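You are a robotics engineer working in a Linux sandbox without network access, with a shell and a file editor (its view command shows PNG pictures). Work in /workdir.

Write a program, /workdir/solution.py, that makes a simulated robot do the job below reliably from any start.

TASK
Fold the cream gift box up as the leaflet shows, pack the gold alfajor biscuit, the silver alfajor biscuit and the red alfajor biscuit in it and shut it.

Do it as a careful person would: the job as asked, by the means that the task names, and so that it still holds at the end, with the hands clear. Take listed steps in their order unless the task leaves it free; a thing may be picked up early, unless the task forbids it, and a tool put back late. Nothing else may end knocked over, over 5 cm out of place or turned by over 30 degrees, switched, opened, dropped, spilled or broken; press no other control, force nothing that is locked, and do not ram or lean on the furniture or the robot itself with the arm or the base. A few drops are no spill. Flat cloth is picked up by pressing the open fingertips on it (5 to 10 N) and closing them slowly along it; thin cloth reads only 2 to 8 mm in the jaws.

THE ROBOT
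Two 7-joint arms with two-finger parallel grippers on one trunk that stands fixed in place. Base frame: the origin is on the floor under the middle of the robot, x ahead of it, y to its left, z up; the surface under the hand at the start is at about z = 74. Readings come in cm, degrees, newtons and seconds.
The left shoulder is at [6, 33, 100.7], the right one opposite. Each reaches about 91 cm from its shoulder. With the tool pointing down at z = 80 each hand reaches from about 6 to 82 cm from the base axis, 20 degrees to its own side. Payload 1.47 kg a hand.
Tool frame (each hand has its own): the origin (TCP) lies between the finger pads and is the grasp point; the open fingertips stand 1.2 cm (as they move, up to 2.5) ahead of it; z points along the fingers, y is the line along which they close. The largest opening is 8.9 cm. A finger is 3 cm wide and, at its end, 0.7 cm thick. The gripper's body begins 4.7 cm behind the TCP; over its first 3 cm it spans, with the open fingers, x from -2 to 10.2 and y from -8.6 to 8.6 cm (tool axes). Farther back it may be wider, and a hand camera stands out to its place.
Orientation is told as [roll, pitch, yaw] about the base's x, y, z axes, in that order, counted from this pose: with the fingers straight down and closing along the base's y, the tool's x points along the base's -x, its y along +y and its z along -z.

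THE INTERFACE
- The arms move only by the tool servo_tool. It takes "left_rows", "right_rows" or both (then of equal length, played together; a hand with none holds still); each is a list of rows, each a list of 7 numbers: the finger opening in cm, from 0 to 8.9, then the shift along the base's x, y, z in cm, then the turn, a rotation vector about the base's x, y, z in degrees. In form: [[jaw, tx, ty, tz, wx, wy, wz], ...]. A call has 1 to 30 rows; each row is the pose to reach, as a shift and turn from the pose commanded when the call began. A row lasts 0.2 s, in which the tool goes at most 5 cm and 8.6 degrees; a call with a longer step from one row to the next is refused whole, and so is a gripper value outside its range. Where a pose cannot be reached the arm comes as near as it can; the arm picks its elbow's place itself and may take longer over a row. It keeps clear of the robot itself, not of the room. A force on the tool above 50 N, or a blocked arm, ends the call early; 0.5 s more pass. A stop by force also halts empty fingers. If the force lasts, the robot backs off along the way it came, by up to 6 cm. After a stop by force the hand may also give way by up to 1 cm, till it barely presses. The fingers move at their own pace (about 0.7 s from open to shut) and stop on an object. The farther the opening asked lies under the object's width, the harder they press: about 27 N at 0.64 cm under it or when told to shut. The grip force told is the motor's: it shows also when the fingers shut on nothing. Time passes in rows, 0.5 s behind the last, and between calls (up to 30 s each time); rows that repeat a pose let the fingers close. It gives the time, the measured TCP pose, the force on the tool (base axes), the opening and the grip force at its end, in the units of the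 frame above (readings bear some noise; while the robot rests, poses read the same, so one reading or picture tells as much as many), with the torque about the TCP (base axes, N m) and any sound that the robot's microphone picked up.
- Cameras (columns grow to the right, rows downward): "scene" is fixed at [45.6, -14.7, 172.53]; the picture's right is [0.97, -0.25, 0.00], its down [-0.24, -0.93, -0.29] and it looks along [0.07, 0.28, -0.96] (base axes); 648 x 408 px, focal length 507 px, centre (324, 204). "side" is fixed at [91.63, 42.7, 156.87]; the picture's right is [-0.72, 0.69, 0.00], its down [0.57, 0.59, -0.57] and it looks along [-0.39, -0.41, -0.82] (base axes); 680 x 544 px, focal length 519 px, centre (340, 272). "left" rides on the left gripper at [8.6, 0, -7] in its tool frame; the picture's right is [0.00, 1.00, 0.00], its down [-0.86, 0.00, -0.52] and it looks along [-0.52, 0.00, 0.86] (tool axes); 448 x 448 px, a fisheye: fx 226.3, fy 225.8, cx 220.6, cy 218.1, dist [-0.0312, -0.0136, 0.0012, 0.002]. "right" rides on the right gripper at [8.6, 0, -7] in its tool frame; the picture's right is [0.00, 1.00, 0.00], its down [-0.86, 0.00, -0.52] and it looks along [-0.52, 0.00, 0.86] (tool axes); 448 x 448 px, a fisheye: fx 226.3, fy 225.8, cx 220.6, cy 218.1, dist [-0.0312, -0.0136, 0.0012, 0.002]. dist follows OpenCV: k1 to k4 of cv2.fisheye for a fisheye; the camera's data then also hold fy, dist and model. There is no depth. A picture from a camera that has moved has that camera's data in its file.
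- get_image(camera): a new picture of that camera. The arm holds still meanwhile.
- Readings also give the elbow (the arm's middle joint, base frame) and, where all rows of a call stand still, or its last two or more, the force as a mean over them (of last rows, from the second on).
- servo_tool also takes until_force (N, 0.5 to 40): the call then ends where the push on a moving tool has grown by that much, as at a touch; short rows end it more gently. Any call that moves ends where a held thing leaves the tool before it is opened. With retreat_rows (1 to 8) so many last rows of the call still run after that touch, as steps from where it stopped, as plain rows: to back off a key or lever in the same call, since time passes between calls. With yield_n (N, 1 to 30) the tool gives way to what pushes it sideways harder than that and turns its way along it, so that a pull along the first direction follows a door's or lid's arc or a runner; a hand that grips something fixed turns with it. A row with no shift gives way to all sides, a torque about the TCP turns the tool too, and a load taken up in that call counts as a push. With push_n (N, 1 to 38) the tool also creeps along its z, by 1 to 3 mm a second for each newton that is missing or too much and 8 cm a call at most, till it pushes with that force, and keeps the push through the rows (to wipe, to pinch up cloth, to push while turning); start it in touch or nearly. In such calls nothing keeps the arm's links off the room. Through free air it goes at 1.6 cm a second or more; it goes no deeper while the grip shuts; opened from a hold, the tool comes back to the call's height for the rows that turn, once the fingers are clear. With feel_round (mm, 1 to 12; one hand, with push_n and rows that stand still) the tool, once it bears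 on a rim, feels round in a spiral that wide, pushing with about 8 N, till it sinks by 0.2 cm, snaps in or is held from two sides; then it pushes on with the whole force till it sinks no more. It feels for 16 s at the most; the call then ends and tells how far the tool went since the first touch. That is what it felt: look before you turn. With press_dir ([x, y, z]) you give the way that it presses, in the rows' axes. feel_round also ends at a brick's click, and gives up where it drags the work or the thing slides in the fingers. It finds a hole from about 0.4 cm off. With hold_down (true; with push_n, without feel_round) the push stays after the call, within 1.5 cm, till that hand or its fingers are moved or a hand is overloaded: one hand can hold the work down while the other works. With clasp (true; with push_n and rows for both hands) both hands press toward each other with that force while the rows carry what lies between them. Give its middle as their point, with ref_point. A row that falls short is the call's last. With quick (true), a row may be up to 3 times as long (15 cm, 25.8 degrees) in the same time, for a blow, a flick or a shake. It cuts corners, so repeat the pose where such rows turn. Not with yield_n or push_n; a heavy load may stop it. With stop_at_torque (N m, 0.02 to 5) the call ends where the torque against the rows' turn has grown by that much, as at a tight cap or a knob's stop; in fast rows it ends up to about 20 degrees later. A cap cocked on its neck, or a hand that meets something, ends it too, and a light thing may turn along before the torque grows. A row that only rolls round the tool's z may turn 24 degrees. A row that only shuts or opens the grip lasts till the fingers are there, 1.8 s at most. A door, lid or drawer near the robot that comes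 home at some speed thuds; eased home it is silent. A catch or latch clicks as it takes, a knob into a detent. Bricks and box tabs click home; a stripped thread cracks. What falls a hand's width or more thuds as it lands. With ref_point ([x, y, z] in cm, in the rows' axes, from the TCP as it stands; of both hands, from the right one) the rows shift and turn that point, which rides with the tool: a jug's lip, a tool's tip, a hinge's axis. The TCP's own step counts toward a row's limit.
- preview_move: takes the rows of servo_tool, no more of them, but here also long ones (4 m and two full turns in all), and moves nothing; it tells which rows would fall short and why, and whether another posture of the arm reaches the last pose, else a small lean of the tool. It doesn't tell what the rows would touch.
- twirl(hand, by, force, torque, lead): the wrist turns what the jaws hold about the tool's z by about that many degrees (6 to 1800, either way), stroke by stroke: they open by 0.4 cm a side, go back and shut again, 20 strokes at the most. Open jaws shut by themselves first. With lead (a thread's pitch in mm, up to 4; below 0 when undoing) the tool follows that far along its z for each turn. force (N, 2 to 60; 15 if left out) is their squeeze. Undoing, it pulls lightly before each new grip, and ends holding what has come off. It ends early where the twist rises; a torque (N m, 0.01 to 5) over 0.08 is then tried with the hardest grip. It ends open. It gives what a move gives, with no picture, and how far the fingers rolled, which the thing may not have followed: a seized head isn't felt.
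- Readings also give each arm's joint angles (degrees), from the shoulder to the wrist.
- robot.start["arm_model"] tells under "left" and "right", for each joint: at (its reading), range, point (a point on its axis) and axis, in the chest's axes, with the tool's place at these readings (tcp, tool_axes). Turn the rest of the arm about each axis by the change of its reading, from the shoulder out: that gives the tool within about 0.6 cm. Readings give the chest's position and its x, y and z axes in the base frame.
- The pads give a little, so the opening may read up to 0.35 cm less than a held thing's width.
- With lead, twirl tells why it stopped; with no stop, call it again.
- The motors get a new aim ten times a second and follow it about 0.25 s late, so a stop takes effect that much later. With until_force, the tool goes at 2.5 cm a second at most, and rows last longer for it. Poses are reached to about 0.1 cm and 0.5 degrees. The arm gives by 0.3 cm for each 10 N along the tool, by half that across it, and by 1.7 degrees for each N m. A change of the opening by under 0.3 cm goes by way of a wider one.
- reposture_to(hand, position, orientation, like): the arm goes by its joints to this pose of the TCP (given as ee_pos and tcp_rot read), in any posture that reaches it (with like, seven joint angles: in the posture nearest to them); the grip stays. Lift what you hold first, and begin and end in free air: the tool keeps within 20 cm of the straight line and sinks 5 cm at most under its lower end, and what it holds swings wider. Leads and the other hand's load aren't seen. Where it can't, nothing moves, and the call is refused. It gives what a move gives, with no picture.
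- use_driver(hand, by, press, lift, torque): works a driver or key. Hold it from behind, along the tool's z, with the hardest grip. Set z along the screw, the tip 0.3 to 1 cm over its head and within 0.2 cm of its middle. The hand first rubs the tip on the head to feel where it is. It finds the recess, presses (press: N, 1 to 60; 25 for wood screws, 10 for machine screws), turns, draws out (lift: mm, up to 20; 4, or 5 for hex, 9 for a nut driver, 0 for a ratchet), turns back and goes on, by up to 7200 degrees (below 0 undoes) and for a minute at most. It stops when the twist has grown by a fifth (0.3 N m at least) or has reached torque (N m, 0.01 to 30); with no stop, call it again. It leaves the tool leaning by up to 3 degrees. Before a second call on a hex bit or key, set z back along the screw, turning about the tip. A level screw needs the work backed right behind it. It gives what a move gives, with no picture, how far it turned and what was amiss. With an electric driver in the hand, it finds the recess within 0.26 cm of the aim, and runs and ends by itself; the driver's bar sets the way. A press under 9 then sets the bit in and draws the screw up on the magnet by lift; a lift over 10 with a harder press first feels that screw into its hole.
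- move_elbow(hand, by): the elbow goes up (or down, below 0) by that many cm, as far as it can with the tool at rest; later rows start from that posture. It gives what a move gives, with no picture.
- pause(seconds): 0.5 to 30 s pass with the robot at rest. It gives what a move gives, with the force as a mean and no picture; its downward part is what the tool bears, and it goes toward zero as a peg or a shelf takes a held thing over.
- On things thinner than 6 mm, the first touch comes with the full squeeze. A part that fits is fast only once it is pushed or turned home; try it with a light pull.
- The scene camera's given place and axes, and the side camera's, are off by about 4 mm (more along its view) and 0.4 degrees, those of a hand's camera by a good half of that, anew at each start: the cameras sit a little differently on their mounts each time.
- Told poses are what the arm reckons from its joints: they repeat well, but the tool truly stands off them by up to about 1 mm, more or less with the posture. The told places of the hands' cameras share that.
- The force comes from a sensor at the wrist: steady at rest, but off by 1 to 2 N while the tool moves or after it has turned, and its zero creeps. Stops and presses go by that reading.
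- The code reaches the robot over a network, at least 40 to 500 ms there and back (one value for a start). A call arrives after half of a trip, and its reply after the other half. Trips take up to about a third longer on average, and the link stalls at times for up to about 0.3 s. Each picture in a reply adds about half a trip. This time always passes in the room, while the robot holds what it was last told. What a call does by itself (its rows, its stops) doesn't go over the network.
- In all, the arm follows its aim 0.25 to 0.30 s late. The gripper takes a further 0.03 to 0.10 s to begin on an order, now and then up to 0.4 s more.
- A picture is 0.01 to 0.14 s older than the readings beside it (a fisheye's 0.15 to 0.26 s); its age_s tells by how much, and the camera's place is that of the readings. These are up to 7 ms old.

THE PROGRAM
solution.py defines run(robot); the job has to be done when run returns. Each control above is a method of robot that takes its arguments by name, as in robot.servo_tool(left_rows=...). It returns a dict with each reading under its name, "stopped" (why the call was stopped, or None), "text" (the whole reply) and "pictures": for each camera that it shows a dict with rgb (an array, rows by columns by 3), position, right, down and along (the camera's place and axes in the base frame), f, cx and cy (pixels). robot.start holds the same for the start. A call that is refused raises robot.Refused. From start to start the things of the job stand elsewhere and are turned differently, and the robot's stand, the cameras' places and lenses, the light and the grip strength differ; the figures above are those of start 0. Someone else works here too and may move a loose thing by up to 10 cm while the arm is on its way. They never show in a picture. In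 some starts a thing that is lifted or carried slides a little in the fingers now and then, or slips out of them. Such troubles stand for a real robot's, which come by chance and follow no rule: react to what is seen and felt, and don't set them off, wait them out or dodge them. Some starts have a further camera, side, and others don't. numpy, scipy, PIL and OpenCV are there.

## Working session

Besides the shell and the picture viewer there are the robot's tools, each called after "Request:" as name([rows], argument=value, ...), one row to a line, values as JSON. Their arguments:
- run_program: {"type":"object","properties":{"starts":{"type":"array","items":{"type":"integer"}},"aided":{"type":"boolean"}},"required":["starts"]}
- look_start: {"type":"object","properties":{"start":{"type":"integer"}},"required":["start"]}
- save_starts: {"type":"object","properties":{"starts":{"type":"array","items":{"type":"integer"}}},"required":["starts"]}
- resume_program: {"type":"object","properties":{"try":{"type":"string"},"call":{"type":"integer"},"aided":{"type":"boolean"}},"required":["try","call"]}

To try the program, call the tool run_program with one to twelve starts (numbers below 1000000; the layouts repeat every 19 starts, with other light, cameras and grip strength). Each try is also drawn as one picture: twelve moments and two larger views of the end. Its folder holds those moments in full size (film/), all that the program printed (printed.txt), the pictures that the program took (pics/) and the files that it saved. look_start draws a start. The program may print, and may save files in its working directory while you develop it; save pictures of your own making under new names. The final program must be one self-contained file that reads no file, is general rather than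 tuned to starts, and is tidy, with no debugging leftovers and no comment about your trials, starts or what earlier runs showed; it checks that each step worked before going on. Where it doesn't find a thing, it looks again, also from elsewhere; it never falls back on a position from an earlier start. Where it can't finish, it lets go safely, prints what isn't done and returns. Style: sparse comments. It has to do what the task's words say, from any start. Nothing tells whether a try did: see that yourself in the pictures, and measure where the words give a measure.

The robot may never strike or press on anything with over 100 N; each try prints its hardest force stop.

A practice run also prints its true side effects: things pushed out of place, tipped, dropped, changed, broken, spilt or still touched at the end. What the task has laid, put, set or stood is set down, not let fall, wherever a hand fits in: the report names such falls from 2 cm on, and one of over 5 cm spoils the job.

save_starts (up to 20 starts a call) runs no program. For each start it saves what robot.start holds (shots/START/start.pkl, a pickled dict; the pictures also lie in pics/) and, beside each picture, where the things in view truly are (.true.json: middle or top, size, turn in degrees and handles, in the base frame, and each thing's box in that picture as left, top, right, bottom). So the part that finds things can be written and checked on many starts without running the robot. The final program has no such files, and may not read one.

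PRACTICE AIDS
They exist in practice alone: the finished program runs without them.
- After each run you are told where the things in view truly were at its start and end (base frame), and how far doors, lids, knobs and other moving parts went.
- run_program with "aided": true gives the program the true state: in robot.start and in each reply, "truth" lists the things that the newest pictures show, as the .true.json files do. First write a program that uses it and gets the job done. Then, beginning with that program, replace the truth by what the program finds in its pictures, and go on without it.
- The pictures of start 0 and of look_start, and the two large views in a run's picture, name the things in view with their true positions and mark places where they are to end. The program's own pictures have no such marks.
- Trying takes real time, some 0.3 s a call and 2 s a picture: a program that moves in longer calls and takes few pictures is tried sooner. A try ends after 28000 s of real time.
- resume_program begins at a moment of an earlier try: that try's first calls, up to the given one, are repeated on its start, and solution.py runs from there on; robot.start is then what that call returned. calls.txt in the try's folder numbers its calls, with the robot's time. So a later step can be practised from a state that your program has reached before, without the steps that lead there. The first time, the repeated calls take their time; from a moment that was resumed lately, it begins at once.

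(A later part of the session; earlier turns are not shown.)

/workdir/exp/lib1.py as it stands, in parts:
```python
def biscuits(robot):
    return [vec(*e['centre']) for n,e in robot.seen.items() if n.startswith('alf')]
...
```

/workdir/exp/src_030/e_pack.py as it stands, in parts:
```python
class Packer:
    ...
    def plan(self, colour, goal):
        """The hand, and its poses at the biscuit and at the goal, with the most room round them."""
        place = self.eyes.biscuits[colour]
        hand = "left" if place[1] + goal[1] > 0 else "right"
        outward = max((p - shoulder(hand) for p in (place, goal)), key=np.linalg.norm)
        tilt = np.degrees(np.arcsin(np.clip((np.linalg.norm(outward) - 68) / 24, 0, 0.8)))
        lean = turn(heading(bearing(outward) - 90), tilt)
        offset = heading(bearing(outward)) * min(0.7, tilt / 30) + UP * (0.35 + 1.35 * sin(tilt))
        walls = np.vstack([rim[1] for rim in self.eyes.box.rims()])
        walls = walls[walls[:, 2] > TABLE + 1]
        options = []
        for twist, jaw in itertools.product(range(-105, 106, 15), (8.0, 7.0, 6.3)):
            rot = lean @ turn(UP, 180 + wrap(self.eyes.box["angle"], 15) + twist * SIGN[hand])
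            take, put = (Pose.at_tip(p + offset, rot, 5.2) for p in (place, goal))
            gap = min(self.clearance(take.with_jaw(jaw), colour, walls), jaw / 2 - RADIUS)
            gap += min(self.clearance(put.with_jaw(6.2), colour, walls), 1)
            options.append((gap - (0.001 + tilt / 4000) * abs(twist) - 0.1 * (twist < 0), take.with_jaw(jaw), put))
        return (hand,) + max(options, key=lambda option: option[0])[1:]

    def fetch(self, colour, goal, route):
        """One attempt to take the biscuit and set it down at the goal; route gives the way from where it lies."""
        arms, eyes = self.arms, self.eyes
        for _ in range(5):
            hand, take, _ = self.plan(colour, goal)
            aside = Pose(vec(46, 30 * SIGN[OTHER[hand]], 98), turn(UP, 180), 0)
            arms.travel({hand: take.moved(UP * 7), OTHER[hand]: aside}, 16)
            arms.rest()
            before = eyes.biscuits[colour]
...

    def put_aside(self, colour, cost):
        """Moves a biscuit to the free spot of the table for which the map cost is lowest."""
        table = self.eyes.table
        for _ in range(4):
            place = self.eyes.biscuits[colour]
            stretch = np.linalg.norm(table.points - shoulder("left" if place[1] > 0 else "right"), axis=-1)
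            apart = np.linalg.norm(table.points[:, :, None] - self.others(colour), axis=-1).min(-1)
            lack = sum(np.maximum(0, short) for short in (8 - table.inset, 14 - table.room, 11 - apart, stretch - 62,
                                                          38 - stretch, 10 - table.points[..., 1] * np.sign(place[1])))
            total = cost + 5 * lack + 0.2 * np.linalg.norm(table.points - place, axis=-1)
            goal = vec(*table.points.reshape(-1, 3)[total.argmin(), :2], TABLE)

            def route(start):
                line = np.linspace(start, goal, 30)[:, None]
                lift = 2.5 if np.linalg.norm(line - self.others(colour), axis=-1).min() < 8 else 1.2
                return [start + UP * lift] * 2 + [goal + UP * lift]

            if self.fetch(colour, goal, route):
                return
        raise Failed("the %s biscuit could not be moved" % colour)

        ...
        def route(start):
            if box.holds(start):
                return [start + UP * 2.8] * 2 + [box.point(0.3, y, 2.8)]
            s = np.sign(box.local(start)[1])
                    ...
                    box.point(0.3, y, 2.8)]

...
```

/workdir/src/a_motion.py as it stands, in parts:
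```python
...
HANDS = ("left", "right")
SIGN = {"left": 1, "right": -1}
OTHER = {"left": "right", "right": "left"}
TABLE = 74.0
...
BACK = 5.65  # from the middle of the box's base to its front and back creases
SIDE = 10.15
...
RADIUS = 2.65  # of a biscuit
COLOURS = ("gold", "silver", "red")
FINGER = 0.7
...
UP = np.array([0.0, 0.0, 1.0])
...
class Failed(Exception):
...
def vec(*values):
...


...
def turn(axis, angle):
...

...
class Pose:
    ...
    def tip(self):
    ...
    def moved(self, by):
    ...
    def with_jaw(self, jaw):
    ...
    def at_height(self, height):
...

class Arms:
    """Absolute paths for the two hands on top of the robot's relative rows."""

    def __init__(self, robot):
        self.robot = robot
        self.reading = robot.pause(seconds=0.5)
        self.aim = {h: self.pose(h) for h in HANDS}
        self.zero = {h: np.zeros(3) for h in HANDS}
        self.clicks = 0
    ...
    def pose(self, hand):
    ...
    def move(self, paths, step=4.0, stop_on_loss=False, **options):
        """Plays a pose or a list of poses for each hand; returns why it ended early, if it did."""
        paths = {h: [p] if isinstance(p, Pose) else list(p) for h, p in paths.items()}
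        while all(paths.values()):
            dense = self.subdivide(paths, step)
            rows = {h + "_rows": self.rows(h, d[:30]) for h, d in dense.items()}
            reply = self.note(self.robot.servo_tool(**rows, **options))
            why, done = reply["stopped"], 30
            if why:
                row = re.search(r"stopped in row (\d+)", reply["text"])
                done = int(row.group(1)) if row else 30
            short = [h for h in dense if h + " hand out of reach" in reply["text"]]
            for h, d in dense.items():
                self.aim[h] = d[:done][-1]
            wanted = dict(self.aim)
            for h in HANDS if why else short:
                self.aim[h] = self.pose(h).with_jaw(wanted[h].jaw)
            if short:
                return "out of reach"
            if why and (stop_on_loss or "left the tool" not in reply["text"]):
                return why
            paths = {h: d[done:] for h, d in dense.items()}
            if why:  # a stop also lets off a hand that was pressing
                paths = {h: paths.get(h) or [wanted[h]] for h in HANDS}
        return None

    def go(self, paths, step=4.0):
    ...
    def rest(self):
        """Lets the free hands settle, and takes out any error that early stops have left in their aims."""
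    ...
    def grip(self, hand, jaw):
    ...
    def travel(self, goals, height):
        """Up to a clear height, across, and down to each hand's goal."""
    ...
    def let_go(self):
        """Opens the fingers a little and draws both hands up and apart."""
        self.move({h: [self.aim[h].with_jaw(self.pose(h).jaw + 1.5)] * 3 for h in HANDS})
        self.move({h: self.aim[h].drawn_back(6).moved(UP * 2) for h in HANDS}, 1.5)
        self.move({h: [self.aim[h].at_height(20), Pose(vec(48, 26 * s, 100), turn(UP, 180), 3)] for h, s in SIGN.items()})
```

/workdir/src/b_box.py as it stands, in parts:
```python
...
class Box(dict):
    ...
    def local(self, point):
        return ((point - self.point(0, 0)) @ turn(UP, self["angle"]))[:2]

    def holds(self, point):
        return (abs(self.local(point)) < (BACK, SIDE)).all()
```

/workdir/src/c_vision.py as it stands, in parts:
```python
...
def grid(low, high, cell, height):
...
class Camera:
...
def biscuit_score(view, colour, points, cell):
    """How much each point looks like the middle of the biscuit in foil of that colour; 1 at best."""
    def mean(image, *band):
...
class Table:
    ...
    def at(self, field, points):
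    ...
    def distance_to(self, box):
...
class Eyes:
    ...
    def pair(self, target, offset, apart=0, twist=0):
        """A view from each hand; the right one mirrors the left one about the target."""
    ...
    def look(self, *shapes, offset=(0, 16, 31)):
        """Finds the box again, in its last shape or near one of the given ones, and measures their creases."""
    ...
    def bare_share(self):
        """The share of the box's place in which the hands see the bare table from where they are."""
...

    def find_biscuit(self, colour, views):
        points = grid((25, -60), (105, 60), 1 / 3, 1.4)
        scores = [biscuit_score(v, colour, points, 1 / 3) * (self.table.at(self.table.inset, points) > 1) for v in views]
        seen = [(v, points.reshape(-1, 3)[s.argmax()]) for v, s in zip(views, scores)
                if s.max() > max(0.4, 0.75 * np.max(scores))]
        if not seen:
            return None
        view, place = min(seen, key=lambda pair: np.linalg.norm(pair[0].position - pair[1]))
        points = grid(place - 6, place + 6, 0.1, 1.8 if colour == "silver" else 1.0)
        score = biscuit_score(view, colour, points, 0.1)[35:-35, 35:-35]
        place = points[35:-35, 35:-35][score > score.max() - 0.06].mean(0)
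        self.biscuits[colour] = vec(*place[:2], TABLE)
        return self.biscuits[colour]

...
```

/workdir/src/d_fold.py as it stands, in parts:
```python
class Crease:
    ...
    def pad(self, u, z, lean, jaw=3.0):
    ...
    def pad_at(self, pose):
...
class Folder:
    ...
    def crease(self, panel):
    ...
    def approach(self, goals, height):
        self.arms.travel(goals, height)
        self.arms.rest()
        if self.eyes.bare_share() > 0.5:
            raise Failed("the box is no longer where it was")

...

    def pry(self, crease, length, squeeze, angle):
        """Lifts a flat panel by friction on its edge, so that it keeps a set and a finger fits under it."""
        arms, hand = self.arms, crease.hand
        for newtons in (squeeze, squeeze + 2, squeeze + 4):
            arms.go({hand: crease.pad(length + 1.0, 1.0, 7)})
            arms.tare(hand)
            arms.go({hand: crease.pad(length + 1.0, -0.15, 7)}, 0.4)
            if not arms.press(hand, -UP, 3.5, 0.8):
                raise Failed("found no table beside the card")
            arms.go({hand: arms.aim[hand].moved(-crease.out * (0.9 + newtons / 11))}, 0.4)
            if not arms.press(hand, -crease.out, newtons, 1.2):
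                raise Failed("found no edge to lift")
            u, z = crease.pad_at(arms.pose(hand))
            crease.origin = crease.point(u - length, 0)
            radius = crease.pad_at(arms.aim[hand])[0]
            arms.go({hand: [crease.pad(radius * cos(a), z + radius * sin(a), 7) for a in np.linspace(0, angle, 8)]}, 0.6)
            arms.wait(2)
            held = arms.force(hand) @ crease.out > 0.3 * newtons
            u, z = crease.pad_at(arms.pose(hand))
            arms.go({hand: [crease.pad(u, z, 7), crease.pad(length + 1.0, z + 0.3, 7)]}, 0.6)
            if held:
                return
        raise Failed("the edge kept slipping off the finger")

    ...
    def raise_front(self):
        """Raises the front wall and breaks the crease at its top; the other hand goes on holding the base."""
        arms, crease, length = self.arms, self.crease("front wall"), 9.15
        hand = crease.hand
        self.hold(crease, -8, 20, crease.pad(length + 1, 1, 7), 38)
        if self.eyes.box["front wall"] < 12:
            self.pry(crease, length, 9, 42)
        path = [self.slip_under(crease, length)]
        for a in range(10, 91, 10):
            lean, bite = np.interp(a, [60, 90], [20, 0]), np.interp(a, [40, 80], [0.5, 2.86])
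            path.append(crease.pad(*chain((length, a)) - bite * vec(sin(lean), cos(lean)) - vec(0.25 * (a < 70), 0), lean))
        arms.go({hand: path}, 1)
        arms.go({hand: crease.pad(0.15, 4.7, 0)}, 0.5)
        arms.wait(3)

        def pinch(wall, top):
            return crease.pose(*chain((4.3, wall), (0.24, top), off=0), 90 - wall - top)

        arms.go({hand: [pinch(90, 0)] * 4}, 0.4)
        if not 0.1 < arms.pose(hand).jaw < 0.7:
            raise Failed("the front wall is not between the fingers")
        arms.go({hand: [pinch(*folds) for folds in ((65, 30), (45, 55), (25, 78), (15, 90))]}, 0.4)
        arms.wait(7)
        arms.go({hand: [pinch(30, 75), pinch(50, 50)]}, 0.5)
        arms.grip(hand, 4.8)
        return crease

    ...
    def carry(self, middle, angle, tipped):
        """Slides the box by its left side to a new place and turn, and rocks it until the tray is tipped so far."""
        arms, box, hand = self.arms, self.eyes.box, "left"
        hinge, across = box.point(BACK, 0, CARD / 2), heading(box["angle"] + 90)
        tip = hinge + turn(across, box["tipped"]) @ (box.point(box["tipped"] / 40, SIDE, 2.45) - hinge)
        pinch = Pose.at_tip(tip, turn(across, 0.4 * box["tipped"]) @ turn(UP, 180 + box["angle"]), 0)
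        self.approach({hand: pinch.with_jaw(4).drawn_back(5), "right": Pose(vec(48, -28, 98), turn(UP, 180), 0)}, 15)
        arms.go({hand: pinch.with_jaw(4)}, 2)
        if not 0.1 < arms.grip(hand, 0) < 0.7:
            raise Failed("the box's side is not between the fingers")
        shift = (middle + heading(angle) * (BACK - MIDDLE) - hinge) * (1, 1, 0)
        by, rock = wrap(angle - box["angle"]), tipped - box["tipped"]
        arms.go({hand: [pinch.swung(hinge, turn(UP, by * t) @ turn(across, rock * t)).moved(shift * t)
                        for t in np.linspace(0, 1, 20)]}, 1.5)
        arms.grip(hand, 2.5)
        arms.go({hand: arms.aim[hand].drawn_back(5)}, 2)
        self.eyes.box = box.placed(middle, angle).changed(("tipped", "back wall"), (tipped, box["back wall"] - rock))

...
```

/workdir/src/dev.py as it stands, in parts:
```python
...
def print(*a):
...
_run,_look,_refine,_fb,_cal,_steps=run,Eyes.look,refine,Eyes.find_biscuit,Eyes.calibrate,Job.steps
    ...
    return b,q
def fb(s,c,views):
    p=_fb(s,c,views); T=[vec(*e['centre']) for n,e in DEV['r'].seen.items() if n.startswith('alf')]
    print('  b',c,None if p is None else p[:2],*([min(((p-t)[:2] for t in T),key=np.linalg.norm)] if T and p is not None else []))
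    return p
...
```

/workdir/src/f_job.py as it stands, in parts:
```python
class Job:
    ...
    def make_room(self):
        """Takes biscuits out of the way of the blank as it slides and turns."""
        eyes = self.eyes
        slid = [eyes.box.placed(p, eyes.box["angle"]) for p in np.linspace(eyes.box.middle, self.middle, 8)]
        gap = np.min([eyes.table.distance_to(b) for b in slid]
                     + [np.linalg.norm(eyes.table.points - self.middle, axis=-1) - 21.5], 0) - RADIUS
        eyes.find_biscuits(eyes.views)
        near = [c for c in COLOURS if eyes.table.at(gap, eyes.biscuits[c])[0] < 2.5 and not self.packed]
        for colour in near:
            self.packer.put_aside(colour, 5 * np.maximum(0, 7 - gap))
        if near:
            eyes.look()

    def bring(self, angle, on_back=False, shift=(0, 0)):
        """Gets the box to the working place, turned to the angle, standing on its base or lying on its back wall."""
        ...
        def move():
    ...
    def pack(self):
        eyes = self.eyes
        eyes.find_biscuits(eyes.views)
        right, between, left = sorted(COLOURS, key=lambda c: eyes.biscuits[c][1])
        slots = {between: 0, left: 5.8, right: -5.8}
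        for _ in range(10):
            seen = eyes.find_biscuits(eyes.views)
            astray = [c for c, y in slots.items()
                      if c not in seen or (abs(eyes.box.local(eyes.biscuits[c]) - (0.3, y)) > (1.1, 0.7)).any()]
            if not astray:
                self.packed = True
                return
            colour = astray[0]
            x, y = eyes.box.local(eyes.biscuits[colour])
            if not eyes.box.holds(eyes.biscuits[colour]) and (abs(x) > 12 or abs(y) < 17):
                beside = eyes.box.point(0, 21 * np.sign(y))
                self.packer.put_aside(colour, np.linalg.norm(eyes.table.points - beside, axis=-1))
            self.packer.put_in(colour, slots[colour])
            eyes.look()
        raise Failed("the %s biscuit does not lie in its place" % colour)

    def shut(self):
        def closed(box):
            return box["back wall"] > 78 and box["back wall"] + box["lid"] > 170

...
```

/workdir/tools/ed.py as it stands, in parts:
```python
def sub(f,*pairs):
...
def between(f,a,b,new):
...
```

View /workdir/v/m.png

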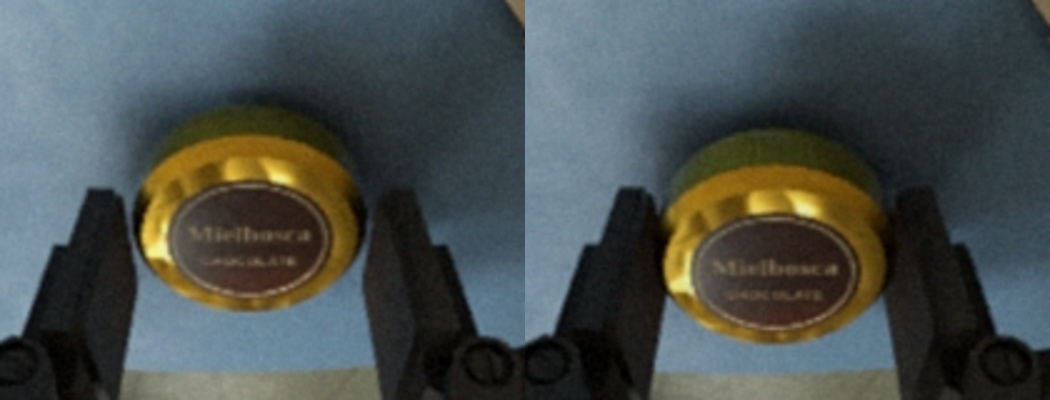

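```bash
cd /workdir; python3 - <<'E'
exec(open('/workdir/tools/ed.py').read())
sub('a_motion.py','''            if why and (stop_on_loss or "left the tool" not in reply["text"]):
                return why
''','''            if why and "left the tool" not in reply["text"]:
                return why
            if why and stop_on_loss:
                return "lost"
''','COLOURS =','HOLD = 4.95  # an opening that holds a biscuit without crushing it\nCOLOURS =')
sub('b_box.py','self["angle"]))[:2]','self["angle"]))[..., :2]','(BACK, SIDE)).all()','(BACK, SIDE)).all(-1)')
between('e_pack.py','    def fetch(','    def put_aside','''    def sight(self, hand, colour, near):
        """Looks for the biscuit below the hand, and farther afield if need be; True if it lies near that place."""
        self.arms.rest()
        if self.eyes.find_biscuit(colour, [self.eyes.view(hand)], near) is None:
            self.eyes.hunt(colour)
            return False
        return np.linalg.norm(self.eyes.biscuits[colour] - near) < 1.5

    def fetch(self, colour, goal, route):
        """One attempt to take the biscuit and set it down at the goal; route gives the way from where it lies."""
        arms, before = self.arms, self.eyes.biscuits[colour]
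        hand, take = self.plan(colour, goal)
        arms.travel({hand: take.moved(UP * 7), OTHER[hand]: parked(OTHER[hand])}, 16)
        if not self.sight(hand, colour, before):
            return False
        place = self.eyes.biscuits[colour]
        take = take.moved(place - before)
        arms.go({hand: take.moved(UP * 5)})
        if not arms.move({hand: take}, 0.5, until_force=6):
            arms.grip(hand, HOLD)
            held = take.with_jaw(HOLD)
            if arms.move({hand: [held.moved(p - place) for p in route(place)]}, 2, stop_on_loss=True) != "lost":
                down = arms.aim[hand].at_height(held.tip[2] + goal[2] - 2 * TABLE - 0.05)
                arms.move({hand: down}, 0.3, until_force=4)
            arms.grip(hand, 6.2)
        arms.go({hand: arms.aim[hand].at_height(7.7)}, 2)
        return self.sight(hand, colour, goal)

''')
sub('e_pack.py','''The hand, and its poses at the biscuit and at the goal, with the most room round them.''','''The hand and its pose at the biscuit that leave the most room there and at the goal.''',
'take.with_jaw(jaw), put))','take.with_jaw(jaw)))','return (hand,) + max(options, key=lambda option: option[0])[1:]','return hand, max(options, key=lambda option: option[0])[1]',
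'for _ in range(4):','for _ in range(7):')
sub('a_motion.py','''class Arms:''','''def parked(hand):
    return Pose(vec(47, 29 * SIGN[hand], 99), turn(UP, 180), 0)


class Arms:''','''Pose(vec(48, 26 * s, 100), turn(UP, 180), 3)] for h, s in SIGN.items()})''','''parked(h)] for h in HANDS})''')
sub('d_fold.py','''"right": Pose(vec(48, -28, 98), turn(UP, 180), 0)}''','''"right": parked("right")}''',
'def pry(self, crease, length, squeeze, angle):','def pry(self, crease, length, squeeze, angle, ease_down=False):',
'for newtons in (squeeze, squeeze + 2, squeeze + 4):','for newtons in squeeze * vec(1, 0.8, 1.25):',
'''            u, z = crease.pad_at(arms.pose(hand))
            arms.go({hand: [crease.pad(u, z, 7),''','''            if ease_down and held:
                arms.go({hand: crease.pad(radius, 0.45, 7)}, 0.3)
            u, z = crease.pad_at(arms.pose(hand))
            arms.go({hand: [crease.pad(u, z, 7),''',
'''            self.pry(crease, length, 9, 42)
''','''            self.pry(crease, length, 6, 16, ease_down=True)
            self.pry(crease, length, 5.5, 44)
''','''["front wall"] < 12:''','''["front wall"] < 16:''',
'self.eyes.bare_share() > 0.5','self.eyes.bare_share() > 0.03')
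between('c_vision.py','    def find_biscuit(self',None,'''    def find_biscuit(self, colour, views, near=None, least=0.4):
        points = grid((25, -60), (105, 60), 1 / 3, 1.4) if near is None else grid(near - 16, near + 16, 1 / 3, 1.4)
        # The table seen through a notch of the blank looks much like the silver biscuit's blue label.
        doubt = 0.3 * (self.table.at(self.table.distance_to(self.box), points) < 1.8) * ~self.box.holds(points)
        doubt += self.table.at(self.table.inset, points) < 1
        scores = [(biscuit_score(v, colour, points, 1 / 3) - doubt)[10:-10, 10:-10] for v in views]
        seen = [(v, points[10:-10, 10:-10].reshape(-1, 3)[s.argmax()]) for v, s in zip(views, scores)
                if s.max() > max(least, 0.75 * np.max(scores))]
        if not seen:
            return None
        view, place = min(seen, key=lambda pair: np.linalg.norm(pair[0].position - pair[1]))
        points = grid(place - 6, place + 6, 0.1, 1.8 if colour == "silver" else 1.0)
        score = biscuit_score(view, colour, points, 0.1)[35:-35, 35:-35]
        place = points[35:-35, 35:-35][score > score.max() - 0.06].mean(0)
        self.biscuits[colour] = vec(*place[:2], TABLE)
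        return self.biscuits[colour]

    def find_biscuits(self, views):
        return {c for c in COLOURS if self.find_biscuit(c, views, self.biscuits.get(c)) is not None}

    def hunt(self, colour):
        """Looks all over the table for a biscuit that is not where it should be."""
        views = []
        for x, offset, apart, least in ((56, (0, 0, 36), 22, 0.6), (78, (-20, 0, 40), 26, 0.6),
                                        (50, (0, 0, 32), 38, 0.5), (self.box["x"], (0, 14, 30), 0, 0.35)):
            views += self.pair(vec(x, 0, TABLE), offset, apart)
            if self.find_biscuit(colour, views, least=least) is not None:
                return
        raise Failed("the %s biscuit was not found" % colour)
''')
sub('f_job.py','''        for _ in range(10):
            seen = eyes.find_biscuits(eyes.views)
            astray = [c for c, y in slots.items()
                      if c not in seen or (abs(eyes.box.local(eyes.biscuits[c]) - (0.3, y)) > (1.1, 0.7)).any()]
''','''        for _ in range(14):
            astray = [c for c, y in slots.items() if (abs(eyes.box.local(eyes.biscuits[c]) - (0.3, y)) > (1.1, 0.7)).any()]
''','''            eyes.look()
        raise''','''            eyes.look()
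            eyes.find_biscuits(eyes.views)
        raise''','box["back wall"] > 78','box["back wall"] > 74')
sub('dev.py','def fb(s,c,views):\n    p=_fb(s,c,views)','def fb(s,c,views,*a,**k):\n    p=_fb(s,c,views,*a,**k)')
open('/workdir/src/dev.py','a').write('''_hunt=Eyes.hunt
def hunt(s,c):
    print('## hunt',c); _hunt(s,c)
Eyes.hunt=hunt
''')
E
tools/dev.sh
```

```text
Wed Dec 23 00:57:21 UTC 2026
```

Request:
run_program(starts=[4,9,17,1,5,7], aided=true)

```text
start 4: the program ran to its end; ended at 931 s after 470 calls; force stops 0; side effects: none; picture: runs/037_start4/film.png
truly, at the start (base frame, cm): cream gift box middle [61.2, -2.4, 74.1], turned -96.0 degrees; alfajor biscuit middle [59.9, 29.3, 74.9], turned -15.0 degrees; cream gift box inside top [61.3, -2.5, 74.3], turned -96.0 degrees; alfajor biscuit middle [86.7, -22.9, 74.9], turned 103.0 degrees; alfajor biscuit middle [69.3, 19.3, 74.9], turned 0.0 degrees; cream gift box right front ear middle [51.8, -13.8, 74.1], turned to -0.0 degrees (shut 90.0, open 0.0); cream gift box right side middle [59.8, -14.7, 74.1], turned to 0.0 degrees (shut 90.0, open 0.0); cream gift box right back ear middle [67.5, -15.5, 74.1], turned to 0.0 degrees (shut 90.0, open 0.0); cream gift box left front ear middle [54.6, 10.7, 74.1], turned to -0.0 degrees (shut 90.0, open 0.0); cream gift box front wall middle [53.4, -1.6, 74.1], turned to -0.0 degrees (shut 90.0, open 0.0); cream gift box right lid wing middle [75.2, -15.3, 74.1], turned to 0.0 degrees (shut 90.0, open 0.0); cream gift box wall top middle [50.9, -1.3, 74.1], turned to -0.0 degrees (shut 90.0, open 0.0); cream gift box inner wall middle [48.5, -1.0, 74.1], turned to -0.0 degrees (shut 90.0, open 0.0); cream gift box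 back wall middle [69.0, -3.3, 74.1], turned to -0.0 degrees (shut 90.0, open 0.0); cream gift box left side middle [62.6, 9.8, 74.1], turned to 0.0 degrees (shut 90.0, open 0.0); cream gift box lid middle [76.2, -4.1, 74.1], turned to -0.0 degrees (shut 90.0, open 0.0)
truly, at the end (base frame, cm): cream gift box middle [60.5, 0.9, 74.1], turned 0.0 degrees; alfajor biscuit middle [60.5, 1.5, 75.2], turned 81.0 degrees; cream gift box inside top [60.5, 1.0, 74.3], turned 0.0 degrees; alfajor biscuit middle [66.1, 0.9, 75.2], turned -169.0 degrees; alfajor biscuit middle [54.7, 1.3, 75.2], turned 111.0 degrees; cream gift box left back ear middle [52.8, 6.3, 76.3], turned to 89.3 degrees (shut 90.0, open 0.0); cream gift box left front ear middle [53.0, -4.4, 76.3], turned to 89.5 degrees (shut 90.0, open 0.0); cream gift box back wall middle [60.6, 6.6, 76.3], turned to 87.0 degrees (shut 90.0, open 0.0); cream gift box wall top middle [60.5, -4.5, 78.5], turned to 88.2 degrees (shut 90.0, open 0.0); cream gift box left lid wing middle [50.9, 1.4, 77.0], turned to 93.8 degrees (shut 90.0, open 0.0); cream gift box front wall middle [60.5, -4.8, 76.3], turned to 89.3 degrees (shut 90.0, open 0.0); cream gift box left side middle [50.3, 0.9, 76.3], turned to 89.5 degrees (shut 90.0, open 0.0); cream gift box lid flap middle [60.5, -3.7, 76.9], turned to 87.3 degrees (shut 90.0, open 0.0); cream gift box inner wall middle [60.5, -4.1, 76.4], turned to 90.8 degrees (shut 90.0, open 0.0); cream gift box lid middle [60.5, 1.6, 78.5], turned to 91.9 degrees (shut 90.0, open 0.0); cream gift box right back ear middle [68.3, 6.2, 76.3], turned to 89.3 degrees (shut 90.0, open 0.0)
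truly, parts that move: cream gift box right front ear turns from 90 (shut) to 0 (open) degrees: -0 at the start, -6.2 to 148.2 on the way, 89.5 at the end; cream gift box right side turns from 90 (shut) to 0 (open) degrees: 0 at the start, 0 to 137.4 on the way, 89 at the end; cream gift box right back ear turns from 90 (shut) to 0 (open) degrees: 0 at the start, -6.2 to 146.4 on the way, 89.3 at the end; cream gift box left front ear turns from 90 (shut) to 0 (open) degrees: -0 at the start, -6.8 to 146.9 on the way, 89.5 at the end; cream gift box front wall turns from 90 (shut) to 0 (open) degrees: -0 at the start, -0 to 91.4 on the way, 89.3 at the end; cream gift box right lid wing turns from 90 (shut) to 0 (open) degrees: 0 at the start, 0 to 159.4 on the way, 94.7 at the end; cream gift box wall top turns from 90 (shut) to 0 (open) degrees: -0 at the start, -0.6 to 98.5 on the way, 88.2 at the end; cream gift box inner wall turns from 90 (shut) to 0 (open) degrees: -0 at the start, -1.3 to 109.7 on the way, 90.8 at the end
The box is folded, packed and shut.

start 9: the program ran to its end; ended at 1042 s after 534 calls; force stops 1, the hardest at 50 N; side effects: none; picture: runs/037_start9/film.png
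truly, at the start (base frame, cm): cream gift box middle [61.4, 5.5, 74.1], turned 134.0 degrees; alfajor biscuit middle [51.4, 25.7, 74.9], turned -92.0 degrees; cream gift box inside top [61.3, 5.4, 74.3], turned 134.0 degrees; alfajor biscuit middle [61.9, -27.6, 74.9], turned 13.0 degrees; alfajor biscuit middle [74.3, 32.3, 74.9], turned -107.0 degrees; cream gift box lid flap middle [45.5, -9.6, 74.1], turned to 0.0 degrees (shut 90.0, open 0.0); cream gift box lid middle [50.5, -4.9, 74.1], turned to -0.0 degrees (shut 90.0, open 0.0); cream gift box left lid wing middle [58.0, -13.2, 74.1], turned to 0.0 degrees (shut 90.0, open 0.0); cream gift box right lid wing middle [42.5, 3.1, 74.1], turned to 0.0 degrees (shut 90.0, open 0.0); cream gift box back wall middle [55.8, 0.2, 74.1], turned to -0.0 degrees (shut 90.0, open 0.0); cream gift box left back ear middle [64.3, -8.7, 74.1], turned to 0.0 degrees (shut 90.0, open 0.0); cream gift box right back ear middle [47.3, 9.1, 74.1], turned to 0.0 degrees (shut 90.0, open 0.0); cream gift box left side middle [69.9, -3.4, 74.1], turned to 0.0 degrees (shut 90.0, open 0.0); cream gift box right side middle [52.9, 14.5, 74.1], turned to 0.0 degrees (shut 90.0, open 0.0); cream gift box right front ear middle [58.8, 20.0, 74.1], turned to -0.0 degrees (shut 90.0, open 0.0); cream gift box front wall middle [67.1, 10.9, 74.1], turned to -0.0 degrees (shut 90.0, open 0.0)
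truly, at the end (base frame, cm): cream gift box middle [55.5, 0.9, 74.1], turned -1.0 degrees; alfajor biscuit middle [55.7, 1.6, 75.2], turned -2.0 degrees; cream gift box inside top [55.5, 1.1, 74.3], turned -1.0 degrees; alfajor biscuit middle [61.0, 0.9, 75.2], turned 101.0 degrees; alfajor biscuit middle [49.6, 1.6, 75.2], turned -18.0 degrees; cream gift box left back ear middle [47.9, 6.4, 76.3], turned to 89.3 degrees (shut 90.0, open 0.0); cream gift box back wall middle [55.6, 6.7, 76.3], turned to 87.1 degrees (shut 90.0, open 0.0); cream gift box wall top middle [55.4, -4.4, 78.5], turned to 87.5 degrees (shut 90.0, open 0.0); cream gift box left front ear middle [48.0, -4.3, 76.3], turned to 89.5 degrees (shut 90.0, open 0.0); cream gift box front wall middle [55.4, -4.8, 76.3], turned to 89.3 degrees (shut 90.0, open 0.0); cream gift box inner wall middle [55.4, -4.0, 76.4], turned to 91.5 degrees (shut 90.0, open 0.0); cream gift box lid flap middle [55.4, -3.6, 76.5], turned to 85.6 degrees (shut 90.0, open 0.0); cream gift box left lid wing middle [45.9, 1.6, 76.8], turned to 94.3 degrees (shut 90.0, open 0.0); cream gift box lid middle [55.5, 1.6, 78.4], turned to 93.9 degrees (shut 90.0, open 0.0); cream gift box left side middle [45.4, 1.1, 76.3], turned to 89.6 degrees (shut 90.0, open 0.0); cream gift box right back ear middle [63.3, 6.1, 76.3], turned to 89.3 degrees (shut 90.0, open 0.0)
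truly, parts that move: cream gift box lid flap turns from 90 (shut) to 0 (open) degrees: 0 at the start, 0 to 102.4 on the way, 85.6 at the end; cream gift box lid turns from 90 (shut) to 0 (open) degrees: -0 at the start, -0.2 to 93.9 on the way, 93.9 at the end; cream gift box left lid wing turns from 90 (shut) to 0 (open) degrees: 0 at the start, 0 to 160.5 on the way, 94.3 at the end; cream gift box right lid wing turns from 90 (shut) to 0 (open) degrees: 0 at the start, -0.1 to 160.8 on the way, 93.7 at the end; cream gift box back wall turns from 90 (shut) to 0 (open) degrees: -0 at the start, -0.1 to 90.6 on the way, 87.1 at the end; cream gift box left back ear turns from 90 (shut) to 0 (open) degrees: 0 at the start, -6.7 to 143.6 on the way, 89.3 at the end; cream gift box right back ear turns from 90 (shut) to 0 (open) degrees: 0 at the start, -6.5 to 145.9 on the way, 89.3 at the end; cream gift box left side turns from 90 (shut) to 0 (open) degrees: 0 at the start, 0 to 137.6 on the way, 89.6 at the end
The box is folded, packed and shut.

start 17: the program ran to its end; ended at 517 s after 281 calls; force stops 0; side effects: none; picture: runs/037_start17/film.png
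truly, at the start (base frame, cm): cream gift box middle [63.3, -3.3, 74.1], turned 117.0 degrees; alfajor biscuit middle [54.1, 19.4, 74.9], turned -62.0 degrees; cream gift box inside top [63.2, -3.4, 74.3], turned 117.0 degrees; alfajor biscuit middle [77.5, -24.6, 74.9], turned 77.0 degrees; alfajor biscuit middle [71.7, 21.0, 74.9], turned 85.0 degrees; cream gift box lid flap middle [43.8, -13.4, 74.1], turned to 0.0 degrees (shut 90.0, open 0.0); cream gift box lid middle [49.9, -10.3, 74.1], turned to -0.0 degrees (shut 90.0, open 0.0); cream gift box left lid wing middle [54.8, -20.4, 74.1], turned to 0.0 degrees (shut 90.0, open 0.0); cream gift box back wall middle [56.4, -6.9, 74.1], turned to -0.0 degrees (shut 90.0, open 0.0); cream gift box right lid wing middle [44.5, -0.4, 74.1], turned to 0.0 degrees (shut 90.0, open 0.0); cream gift box left back ear middle [62.1, -17.8, 74.1], turned to 0.0 degrees (shut 90.0, open 0.0); cream gift box right back ear middle [50.8, 4.0, 74.1], turned to 0.0 degrees (shut 90.0, open 0.0); cream gift box right side middle [57.7, 7.6, 74.1], turned to 0.0 degrees (shut 90.0, open 0.0); cream gift box left side middle [69.0, -14.3, 74.1], turned to 0.0 degrees (shut 90.0, open 0.0); cream gift box right front ear middle [64.8, 11.3, 74.1], turned to -0.0 degrees (shut 90.0, open 0.0)
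truly, at the end (base frame, cm): cream gift box middle [55.1, -3.4, 74.1], turned -1.0 degrees; alfajor biscuit middle [51.6, 32.0, 74.9], turned -62.0 degrees; cream gift box inside top [55.1, -3.2, 74.3], turned -1.0 degrees; alfajor biscuit middle [77.5, -24.6, 74.9], turned 77.0 degrees; alfajor biscuit middle [67.4, 29.9, 74.9], turned 85.0 degrees; cream gift box back wall middle [55.2, 4.4, 74.3], turned to 4.6 degrees (shut 90.0, open 0.0); cream gift box lid middle [55.2, 11.7, 74.9], turned to 0.0 degrees (shut 90.0, open 0.0); cream gift box left back ear middle [47.4, 2.4, 76.3], turned to 81.5 degrees (shut 90.0, open 0.0); cream gift box right back ear middle [62.9, 2.1, 76.3], turned to 83.3 degrees (shut 90.0, open 0.0); cream gift box wall top middle [55.0, -8.8, 78.5], turned to 88.7 degrees (shut 90.0, open 0.0); cream gift box lid flap middle [55.3, 18.5, 75.5], turned to 0.2 degrees (shut 90.0, open 0.0); cream gift box inner wall middle [55.0, -8.4, 76.4], turned to 90.3 degrees (shut 90.0, open 0.0); cream gift box front wall middle [55.0, -9.1, 76.3], turned to 89.3 degrees (shut 90.0, open 0.0); cream gift box left lid wing middle [44.0, 12.0, 74.9], turned to 0.4 degrees (shut 90.0, open 0.0); cream gift box right lid wing middle [66.5, 11.8, 74.9], turned to 0.3 degrees (shut 90.0, open 0.0); cream gift box right front ear middle [62.5, -8.8, 76.3], turned to 89.5 degrees (shut 90.0, open 0.0)
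truly, parts that move: cream gift box lid flap turns from 90 (shut) to 0 (open) degrees: 0 at the start, 0 to 0.3 on the way, 0.2 at the end; cream gift box lid turns from 90 (shut) to 0 (open) degrees: -0 at the start, -0.1 to 3.4 on the way, 0 at the end; cream gift box left lid wing turns from 90 (shut) to 0 (open) degrees: 0 at the start, 0 to 0.4 on the way, 0.4 at the end; cream gift box back wall turns from 90 (shut) to 0 (open) degrees: -0 at the start, -0.1 to 24.5 on the way, 4.6 at the end; cream gift box right lid wing turns from 90 (shut) to 0 (open) degrees: 0 at the start, 0 to 0.3 on the way, 0.3 at the end; cream gift box left back ear turns from 90 (shut) to 0 (open) degrees: 0 at the start, -9.5 to 143.3 on the way, 81.5 at the end; cream gift box right back ear turns from 90 (shut) to 0 (open) degrees: 0 at the start, -8.8 to 147 on the way, 83.3 at the end; cream gift box right side turns from 90 (shut) to 0 (open) degrees: 0 at the start, -0.1 to 138.6 on the way, 89.2 at the end
Stopped while folding the back wall: a move ended early (out of reach). Not done: folding the back wall, folding the lid's flap and wings, packing the biscuits, shutting the lid.

start 1: the program ran to its end; ended at 386 s after 221 calls; force stops 0; side effects: none; picture: runs/037_start1/film.png
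truly, at the start (base frame, cm): cream gift box middle [54.9, 6.3, 74.1], turned -85.0 degrees; alfajor biscuit middle [46.9, 32.6, 74.9], turned 12.0 degrees; cream gift box inside top [55.1, 6.3, 74.3], turned -85.0 degrees; alfajor biscuit middle [65.0, -20.3, 74.9], turned 164.0 degrees; alfajor biscuit middle [77.6, 38.7, 74.9], turned -9.0 degrees; cream gift box right front ear middle [48.0, -6.6, 74.1], turned to -0.0 degrees (shut 90.0, open 0.0); cream gift box right side middle [56.0, -6.0, 74.1], turned to 0.0 degrees (shut 90.0, open 0.0); cream gift box wall top middle [44.7, 5.4, 74.1], turned to -0.0 degrees (shut 90.0, open 0.0); cream gift box inner wall middle [42.2, 5.2, 74.1], turned to -0.0 degrees (shut 90.0, open 0.0); cream gift box front wall middle [47.1, 5.6, 74.1], turned to -0.0 degrees (shut 90.0, open 0.0); cream gift box right back ear middle [63.7, -5.3, 74.1], turned to 0.0 degrees (shut 90.0, open 0.0); cream gift box left front ear middle [45.9, 17.9, 74.1], turned to -0.0 degrees (shut 90.0, open 0.0); cream gift box left side middle [53.9, 18.6, 74.1], turned to 0.0 degrees (shut 90.0, open 0.0); cream gift box left back ear middle [61.6, 19.2, 74.1], turned to 0.0 degrees (shut 90.0, open 0.0); cream gift box back wall middle [62.7, 7.0, 74.1], turned to -0.0 degrees (shut 90.0, open 0.0); cream gift box right lid wing middle [71.2, -3.6, 74.1], turned to 0.0 degrees (shut 90.0, open 0.0)
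truly, at the end (base frame, cm): cream gift box middle [54.2, -3.2, 74.1], turned 0.0 degrees; alfajor biscuit middle [46.9, 32.6, 74.9], turned 12.0 degrees; cream gift box inside top [54.2, -3.0, 74.3], turned 0.0 degrees; alfajor biscuit middle [66.8, -27.6, 74.9], turned 164.0 degrees; alfajor biscuit middle [77.6, 38.7, 74.9], turned -9.0 degrees; cream gift box back wall middle [54.2, 4.7, 74.4], turned to 5.8 degrees (shut 90.0, open 0.0); cream gift box lid middle [54.2, 11.9, 75.1], turned to 0.1 degrees (shut 90.0, open 0.0); cream gift box left back ear middle [46.5, 2.5, 76.3], turned to 81.6 degrees (shut 90.0, open 0.0); cream gift box right back ear middle [62.0, 2.4, 76.3], turned to 83.3 degrees (shut 90.0, open 0.0); cream gift box wall top middle [54.2, -8.5, 78.5], turned to 87.5 degrees (shut 90.0, open 0.0); cream gift box lid flap middle [54.3, 18.7, 75.8], turned to -0.0 degrees (shut 90.0, open 0.0); cream gift box inner wall middle [54.2, -8.1, 76.4], turned to 91.6 degrees (shut 90.0, open 0.0); cream gift box front wall middle [54.2, -8.8, 76.3], turned to 89.3 degrees (shut 90.0, open 0.0); cream gift box left lid wing middle [43.0, 12.2, 75.2], turned to 0.3 degrees (shut 90.0, open 0.0); cream gift box right lid wing middle [65.5, 12.1, 75.2], turned to 0.3 degrees (shut 90.0, open 0.0); cream gift box right front ear middle [61.7, -8.5, 76.3], turned to 89.5 degrees (shut 90.0, open 0.0)
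truly, parts that move: cream gift box right front ear turns from 90 (shut) to 0 (open) degrees: -0 at the start, -9.2 to 149.1 on the way, 89.5 at the end; cream gift box right side turns from 90 (shut) to 0 (open) degrees: 0 at the start, -0.1 to 138.8 on the way, 89.1 at the end; cream gift box wall top turns from 90 (shut) to 0 (open) degrees: -0 at the start, -0.4 to 98.1 on the way, 87.5 at the end; cream gift box inner wall turns from 90 (shut) to 0 (open) degrees: -0 at the start, -1.9 to 108.4 on the way, 91.6 at the end; cream gift box front wall turns from 90 (shut) to 0 (open) degrees: -0 at the start, -0 to 91 on the way, 89.3 at the end; cream gift box right back ear turns from 90 (shut) to 0 (open) degrees: 0 at the start, -9.2 to 147.4 on the way, 83.3 at the end; cream gift box left front ear turns from 90 (shut) to 0 (open) degrees: -0 at the start, -10.2 to 145.4 on the way, 89.5 at the end; cream gift box left side turns from 90 (shut) to 0 (open) degrees: 0 at the start, 0 to 139.3 on the way, 89 at the end
Stopped while folding the back wall: a move ended early (out of reach). Not done: folding the back wall, folding the lid's flap and wings, packing the biscuits, shutting the lid.

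start 5: the program ran to its end; ended at 477 s after 215 calls; force stops 0; side effects: none; picture: runs/037_start5/film.png
truly, at the start (base frame, cm): cream gift box middle [56.8, 8.8, 74.1], turned -57.0 degrees; alfajor biscuit middle [66.3, 39.1, 74.9], turned 179.0 degrees; cream gift box inside top [56.9, 8.9, 74.3], turned -57.0 degrees; alfajor biscuit middle [63.4, -11.6, 74.9], turned -172.0 degrees; alfajor biscuit middle [51.0, 41.0, 74.9], turned -53.0 degrees; cream gift box inner wall middle [46.1, 1.9, 74.1], turned to -0.0 degrees (shut 90.0, open 0.0); cream gift box wall top middle [48.1, 3.2, 74.1], turned to -0.0 degrees (shut 90.0, open 0.0); cream gift box front wall middle [50.2, 4.6, 74.1], turned to -0.0 degrees (shut 90.0, open 0.0); cream gift box right front ear middle [56.7, -5.9, 74.1], turned to -0.0 degrees (shut 90.0, open 0.0); cream gift box right side middle [63.5, -1.5, 74.1], turned to 0.0 degrees (shut 90.0, open 0.0); cream gift box left front ear middle [43.4, 14.8, 74.1], turned to -0.0 degrees (shut 90.0, open 0.0); cream gift box left side middle [50.1, 19.2, 74.1], turned to 0.0 degrees (shut 90.0, open 0.0); cream gift box back wall middle [63.4, 13.1, 74.1], turned to -0.0 degrees (shut 90.0, open 0.0); cream gift box right back ear middle [70.0, 2.8, 74.1], turned to 0.0 degrees (shut 90.0, open 0.0); cream gift box left back ear middle [56.6, 23.4, 74.1], turned to 0.0 degrees (shut 90.0, open 0.0); cream gift box left lid wing middle [63.6, 26.6, 74.1], turned to 0.0 degrees (shut 90.0, open 0.0)
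truly, at the end (base frame, cm): cream gift box middle [54.2, -3.2, 74.1], turned 0.0 degrees; alfajor biscuit middle [66.3, 39.1, 74.9], turned 179.0 degrees; cream gift box inside top [54.2, -3.1, 74.3], turned 0.0 degrees; alfajor biscuit middle [67.0, -27.5, 74.9], turned -172.0 degrees; alfajor biscuit middle [51.0, 41.0, 74.9], turned -53.0 degrees; cream gift box back wall middle [54.2, 4.6, 74.4], turned to 6.1 degrees (shut 90.0, open 0.0); cream gift box lid middle [54.3, 11.8, 75.2], turned to 0.4 degrees (shut 90.0, open 0.0); cream gift box left back ear middle [46.4, 2.4, 76.3], turned to 84.0 degrees (shut 90.0, open 0.0); cream gift box wall top middle [54.1, -8.6, 78.5], turned to 87.2 degrees (shut 90.0, open 0.0); cream gift box right back ear middle [62.0, 2.3, 76.3], turned to 84.6 degrees (shut 90.0, open 0.0); cream gift box lid flap middle [54.3, 18.7, 76.0], turned to -0.0 degrees (shut 90.0, open 0.0); cream gift box left lid wing middle [43.0, 12.1, 75.2], turned to 0.3 degrees (shut 90.0, open 0.0); cream gift box inner wall middle [54.2, -8.2, 76.4], turned to 91.8 degrees (shut 90.0, open 0.0); cream gift box front wall middle [54.1, -8.9, 76.3], turned to 89.3 degrees (shut 90.0, open 0.0); cream gift box right lid wing middle [65.5, 12.0, 75.2], turned to 0.3 degrees (shut 90.0, open 0.0); cream gift box right front ear middle [61.6, -8.6, 76.3], turned to 89.5 degrees (shut 90.0, open 0.0)
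truly, parts that move: cream gift box inner wall turns from 90 (shut) to 0 (open) degrees: -0 at the start, -1.4 to 107.9 on the way, 91.8 at the end; cream gift box wall top turns from 90 (shut) to 0 (open) degrees: -0 at the start, -0.6 to 98.2 on the way, 87.2 at the end; cream gift box front wall turns from 90 (shut) to 0 (open) degrees: -0 at the start, -0 to 91.1 on the way, 89.3 at the end; cream gift box right front ear turns from 90 (shut) to 0 (open) degrees: -0 at the start, -6.4 to 145.2 on the way, 89.5 at the end; cream gift box right side turns from 90 (shut) to 0 (open) degrees: 0 at the start, 0 to 137.4 on the way, 89.1 at the end; cream gift box left front ear turns from 90 (shut) to 0 (open) degrees: -0 at the start, -7.9 to 144.9 on the way, 89.5 at the end; cream gift box left side turns from 90 (shut) to 0 (open) degrees: 0 at the start, 0 to 138.2 on the way, 89.1 at the end; cream gift box back wall turns from 90 (shut) to 0 (open) degrees: -0 at the start, -0.1 to 28.1 on the way, 6.1 at the end
Stopped while folding the back wall: a move ended early (out of reach). Not done: folding the back wall, folding the lid's flap and wings, packing the biscuits, shutting the lid.

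start 7: the program ran to its end; ended at 937 s after 477 calls; force stops 0; side effects: none; picture: runs/037_start7/film.png
truly, at the start (base frame, cm): cream gift box middle [53.2, -6.8, 74.1], turned -128.0 degrees; alfajor biscuit middle [54.1, 15.2, 74.9], turned -41.0 degrees; cream gift box inside top [53.3, -6.9, 74.3], turned -128.0 degrees; alfajor biscuit middle [65.0, -33.4, 74.9], turned 150.0 degrees; alfajor biscuit middle [66.1, 31.3, 74.9], turned 178.0 degrees; cream gift box right side middle [45.6, -16.5, 74.1], turned to 0.0 degrees (shut 90.0, open 0.0); cream gift box right front ear middle [39.3, -11.5, 74.1], turned to -0.0 degrees (shut 90.0, open 0.0); cream gift box right back ear middle [51.7, -21.2, 74.1], turned to 0.0 degrees (shut 90.0, open 0.0); cream gift box left front ear middle [54.4, 7.9, 74.1], turned to -0.0 degrees (shut 90.0, open 0.0); cream gift box inner wall middle [43.1, 1.1, 74.1], turned to -0.0 degrees (shut 90.0, open 0.0); cream gift box wall top middle [45.0, -0.4, 74.1], turned to -0.0 degrees (shut 90.0, open 0.0); cream gift box front wall middle [47.0, -1.9, 74.1], turned to -0.0 degrees (shut 90.0, open 0.0); cream gift box right lid wing middle [58.4, -25.1, 74.1], turned to 0.0 degrees (shut 90.0, open 0.0); cream gift box back wall middle [59.3, -11.6, 74.1], turned to -0.0 degrees (shut 90.0, open 0.0); cream gift box left side middle [60.7, 3.0, 74.1], turned to 0.0 degrees (shut 90.0, open 0.0); cream gift box lid middle [65.1, -16.0, 74.1], turned to -0.0 degrees (shut 90.0, open 0.0)
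truly, at the end (base frame, cm): cream gift box middle [54.1, 1.1, 74.1], turned -1.0 degrees; cream gift box inside top [54.1, 1.3, 74.3], turned -1.0 degrees; alfajor biscuit middle [59.6, 1.0, 75.2], turned -122.0 degrees; alfajor biscuit middle [53.8, 1.6, 75.2], turned -122.0 degrees; cream gift box left back ear middle [46.4, 6.6, 76.3], turned to 89.3 degrees (shut 90.0, open 0.0); cream gift box back wall middle [54.1, 6.9, 76.3], turned to 87.1 degrees (shut 90.0, open 0.0); cream gift box wall top middle [54.0, -4.2, 78.5], turned to 88.6 degrees (shut 90.0, open 0.0); cream gift box left front ear middle [46.6, -4.1, 76.3], turned to 89.5 degrees (shut 90.0, open 0.0); cream gift box front wall middle [54.0, -4.6, 76.3], turned to 89.3 degrees (shut 90.0, open 0.0); cream gift box inner wall middle [54.0, -3.8, 76.4], turned to 90.5 degrees (shut 90.0, open 0.0); cream gift box lid flap middle [54.0, -3.4, 76.6], turned to 86.0 degrees (shut 90.0, open 0.0); cream gift box lid middle [54.1, 1.8, 78.4], turned to 93.5 degrees (shut 90.0, open 0.0); cream gift box left lid wing middle [44.5, 1.7, 76.8], turned to 93.0 degrees (shut 90.0, open 0.0); cream gift box right back ear middle [61.9, 6.4, 76.3], turned to 89.3 degrees (shut 90.0, open 0.0); cream gift box left side middle [43.9, 1.2, 76.3], turned to 89.5 degrees (shut 90.0, open 0.0); cream gift box right front ear middle [61.5, -4.3, 76.3], turned to 89.5 degrees (shut 90.0, open 0.0)
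truly, parts that move: cream gift box right side turns from 90 (shut) to 0 (open) degrees: 0 at the start, 0 to 138.6 on the way, 89 at the end; cream gift box right front ear turns from 90 (shut) to 0 (open) degrees: -0 at the start, -8.8 to 146.2 on the way, 89.5 at the end; cream gift box right back ear turns from 90 (shut) to 0 (open) degrees: 0 at the start, -8.8 to 145.4 on the way, 89.3 at the end; cream gift box left front ear turns from 90 (shut) to 0 (open) degrees: -0 at the start, -6.1 to 147.3 on the way, 89.5 at the end; cream gift box inner wall turns from 90 (shut) to 0 (open) degrees: -0 at the start, -1.2 to 108.9 on the way, 90.5 at the end; cream gift box wall top turns from 90 (shut) to 0 (open) degrees: -0 at the start, -0.6 to 98.3 on the way, 88.6 at the end; cream gift box front wall turns from 90 (shut) to 0 (open) degrees: -0 at the start, -0 to 91.2 on the way, 89.3 at the end; cream gift box right lid wing turns from 90 (shut) to 0 (open) degrees: 0 at the start, 0 to 159.8 on the way, 93.9 at the end
The box is folded, packed and shut.
```

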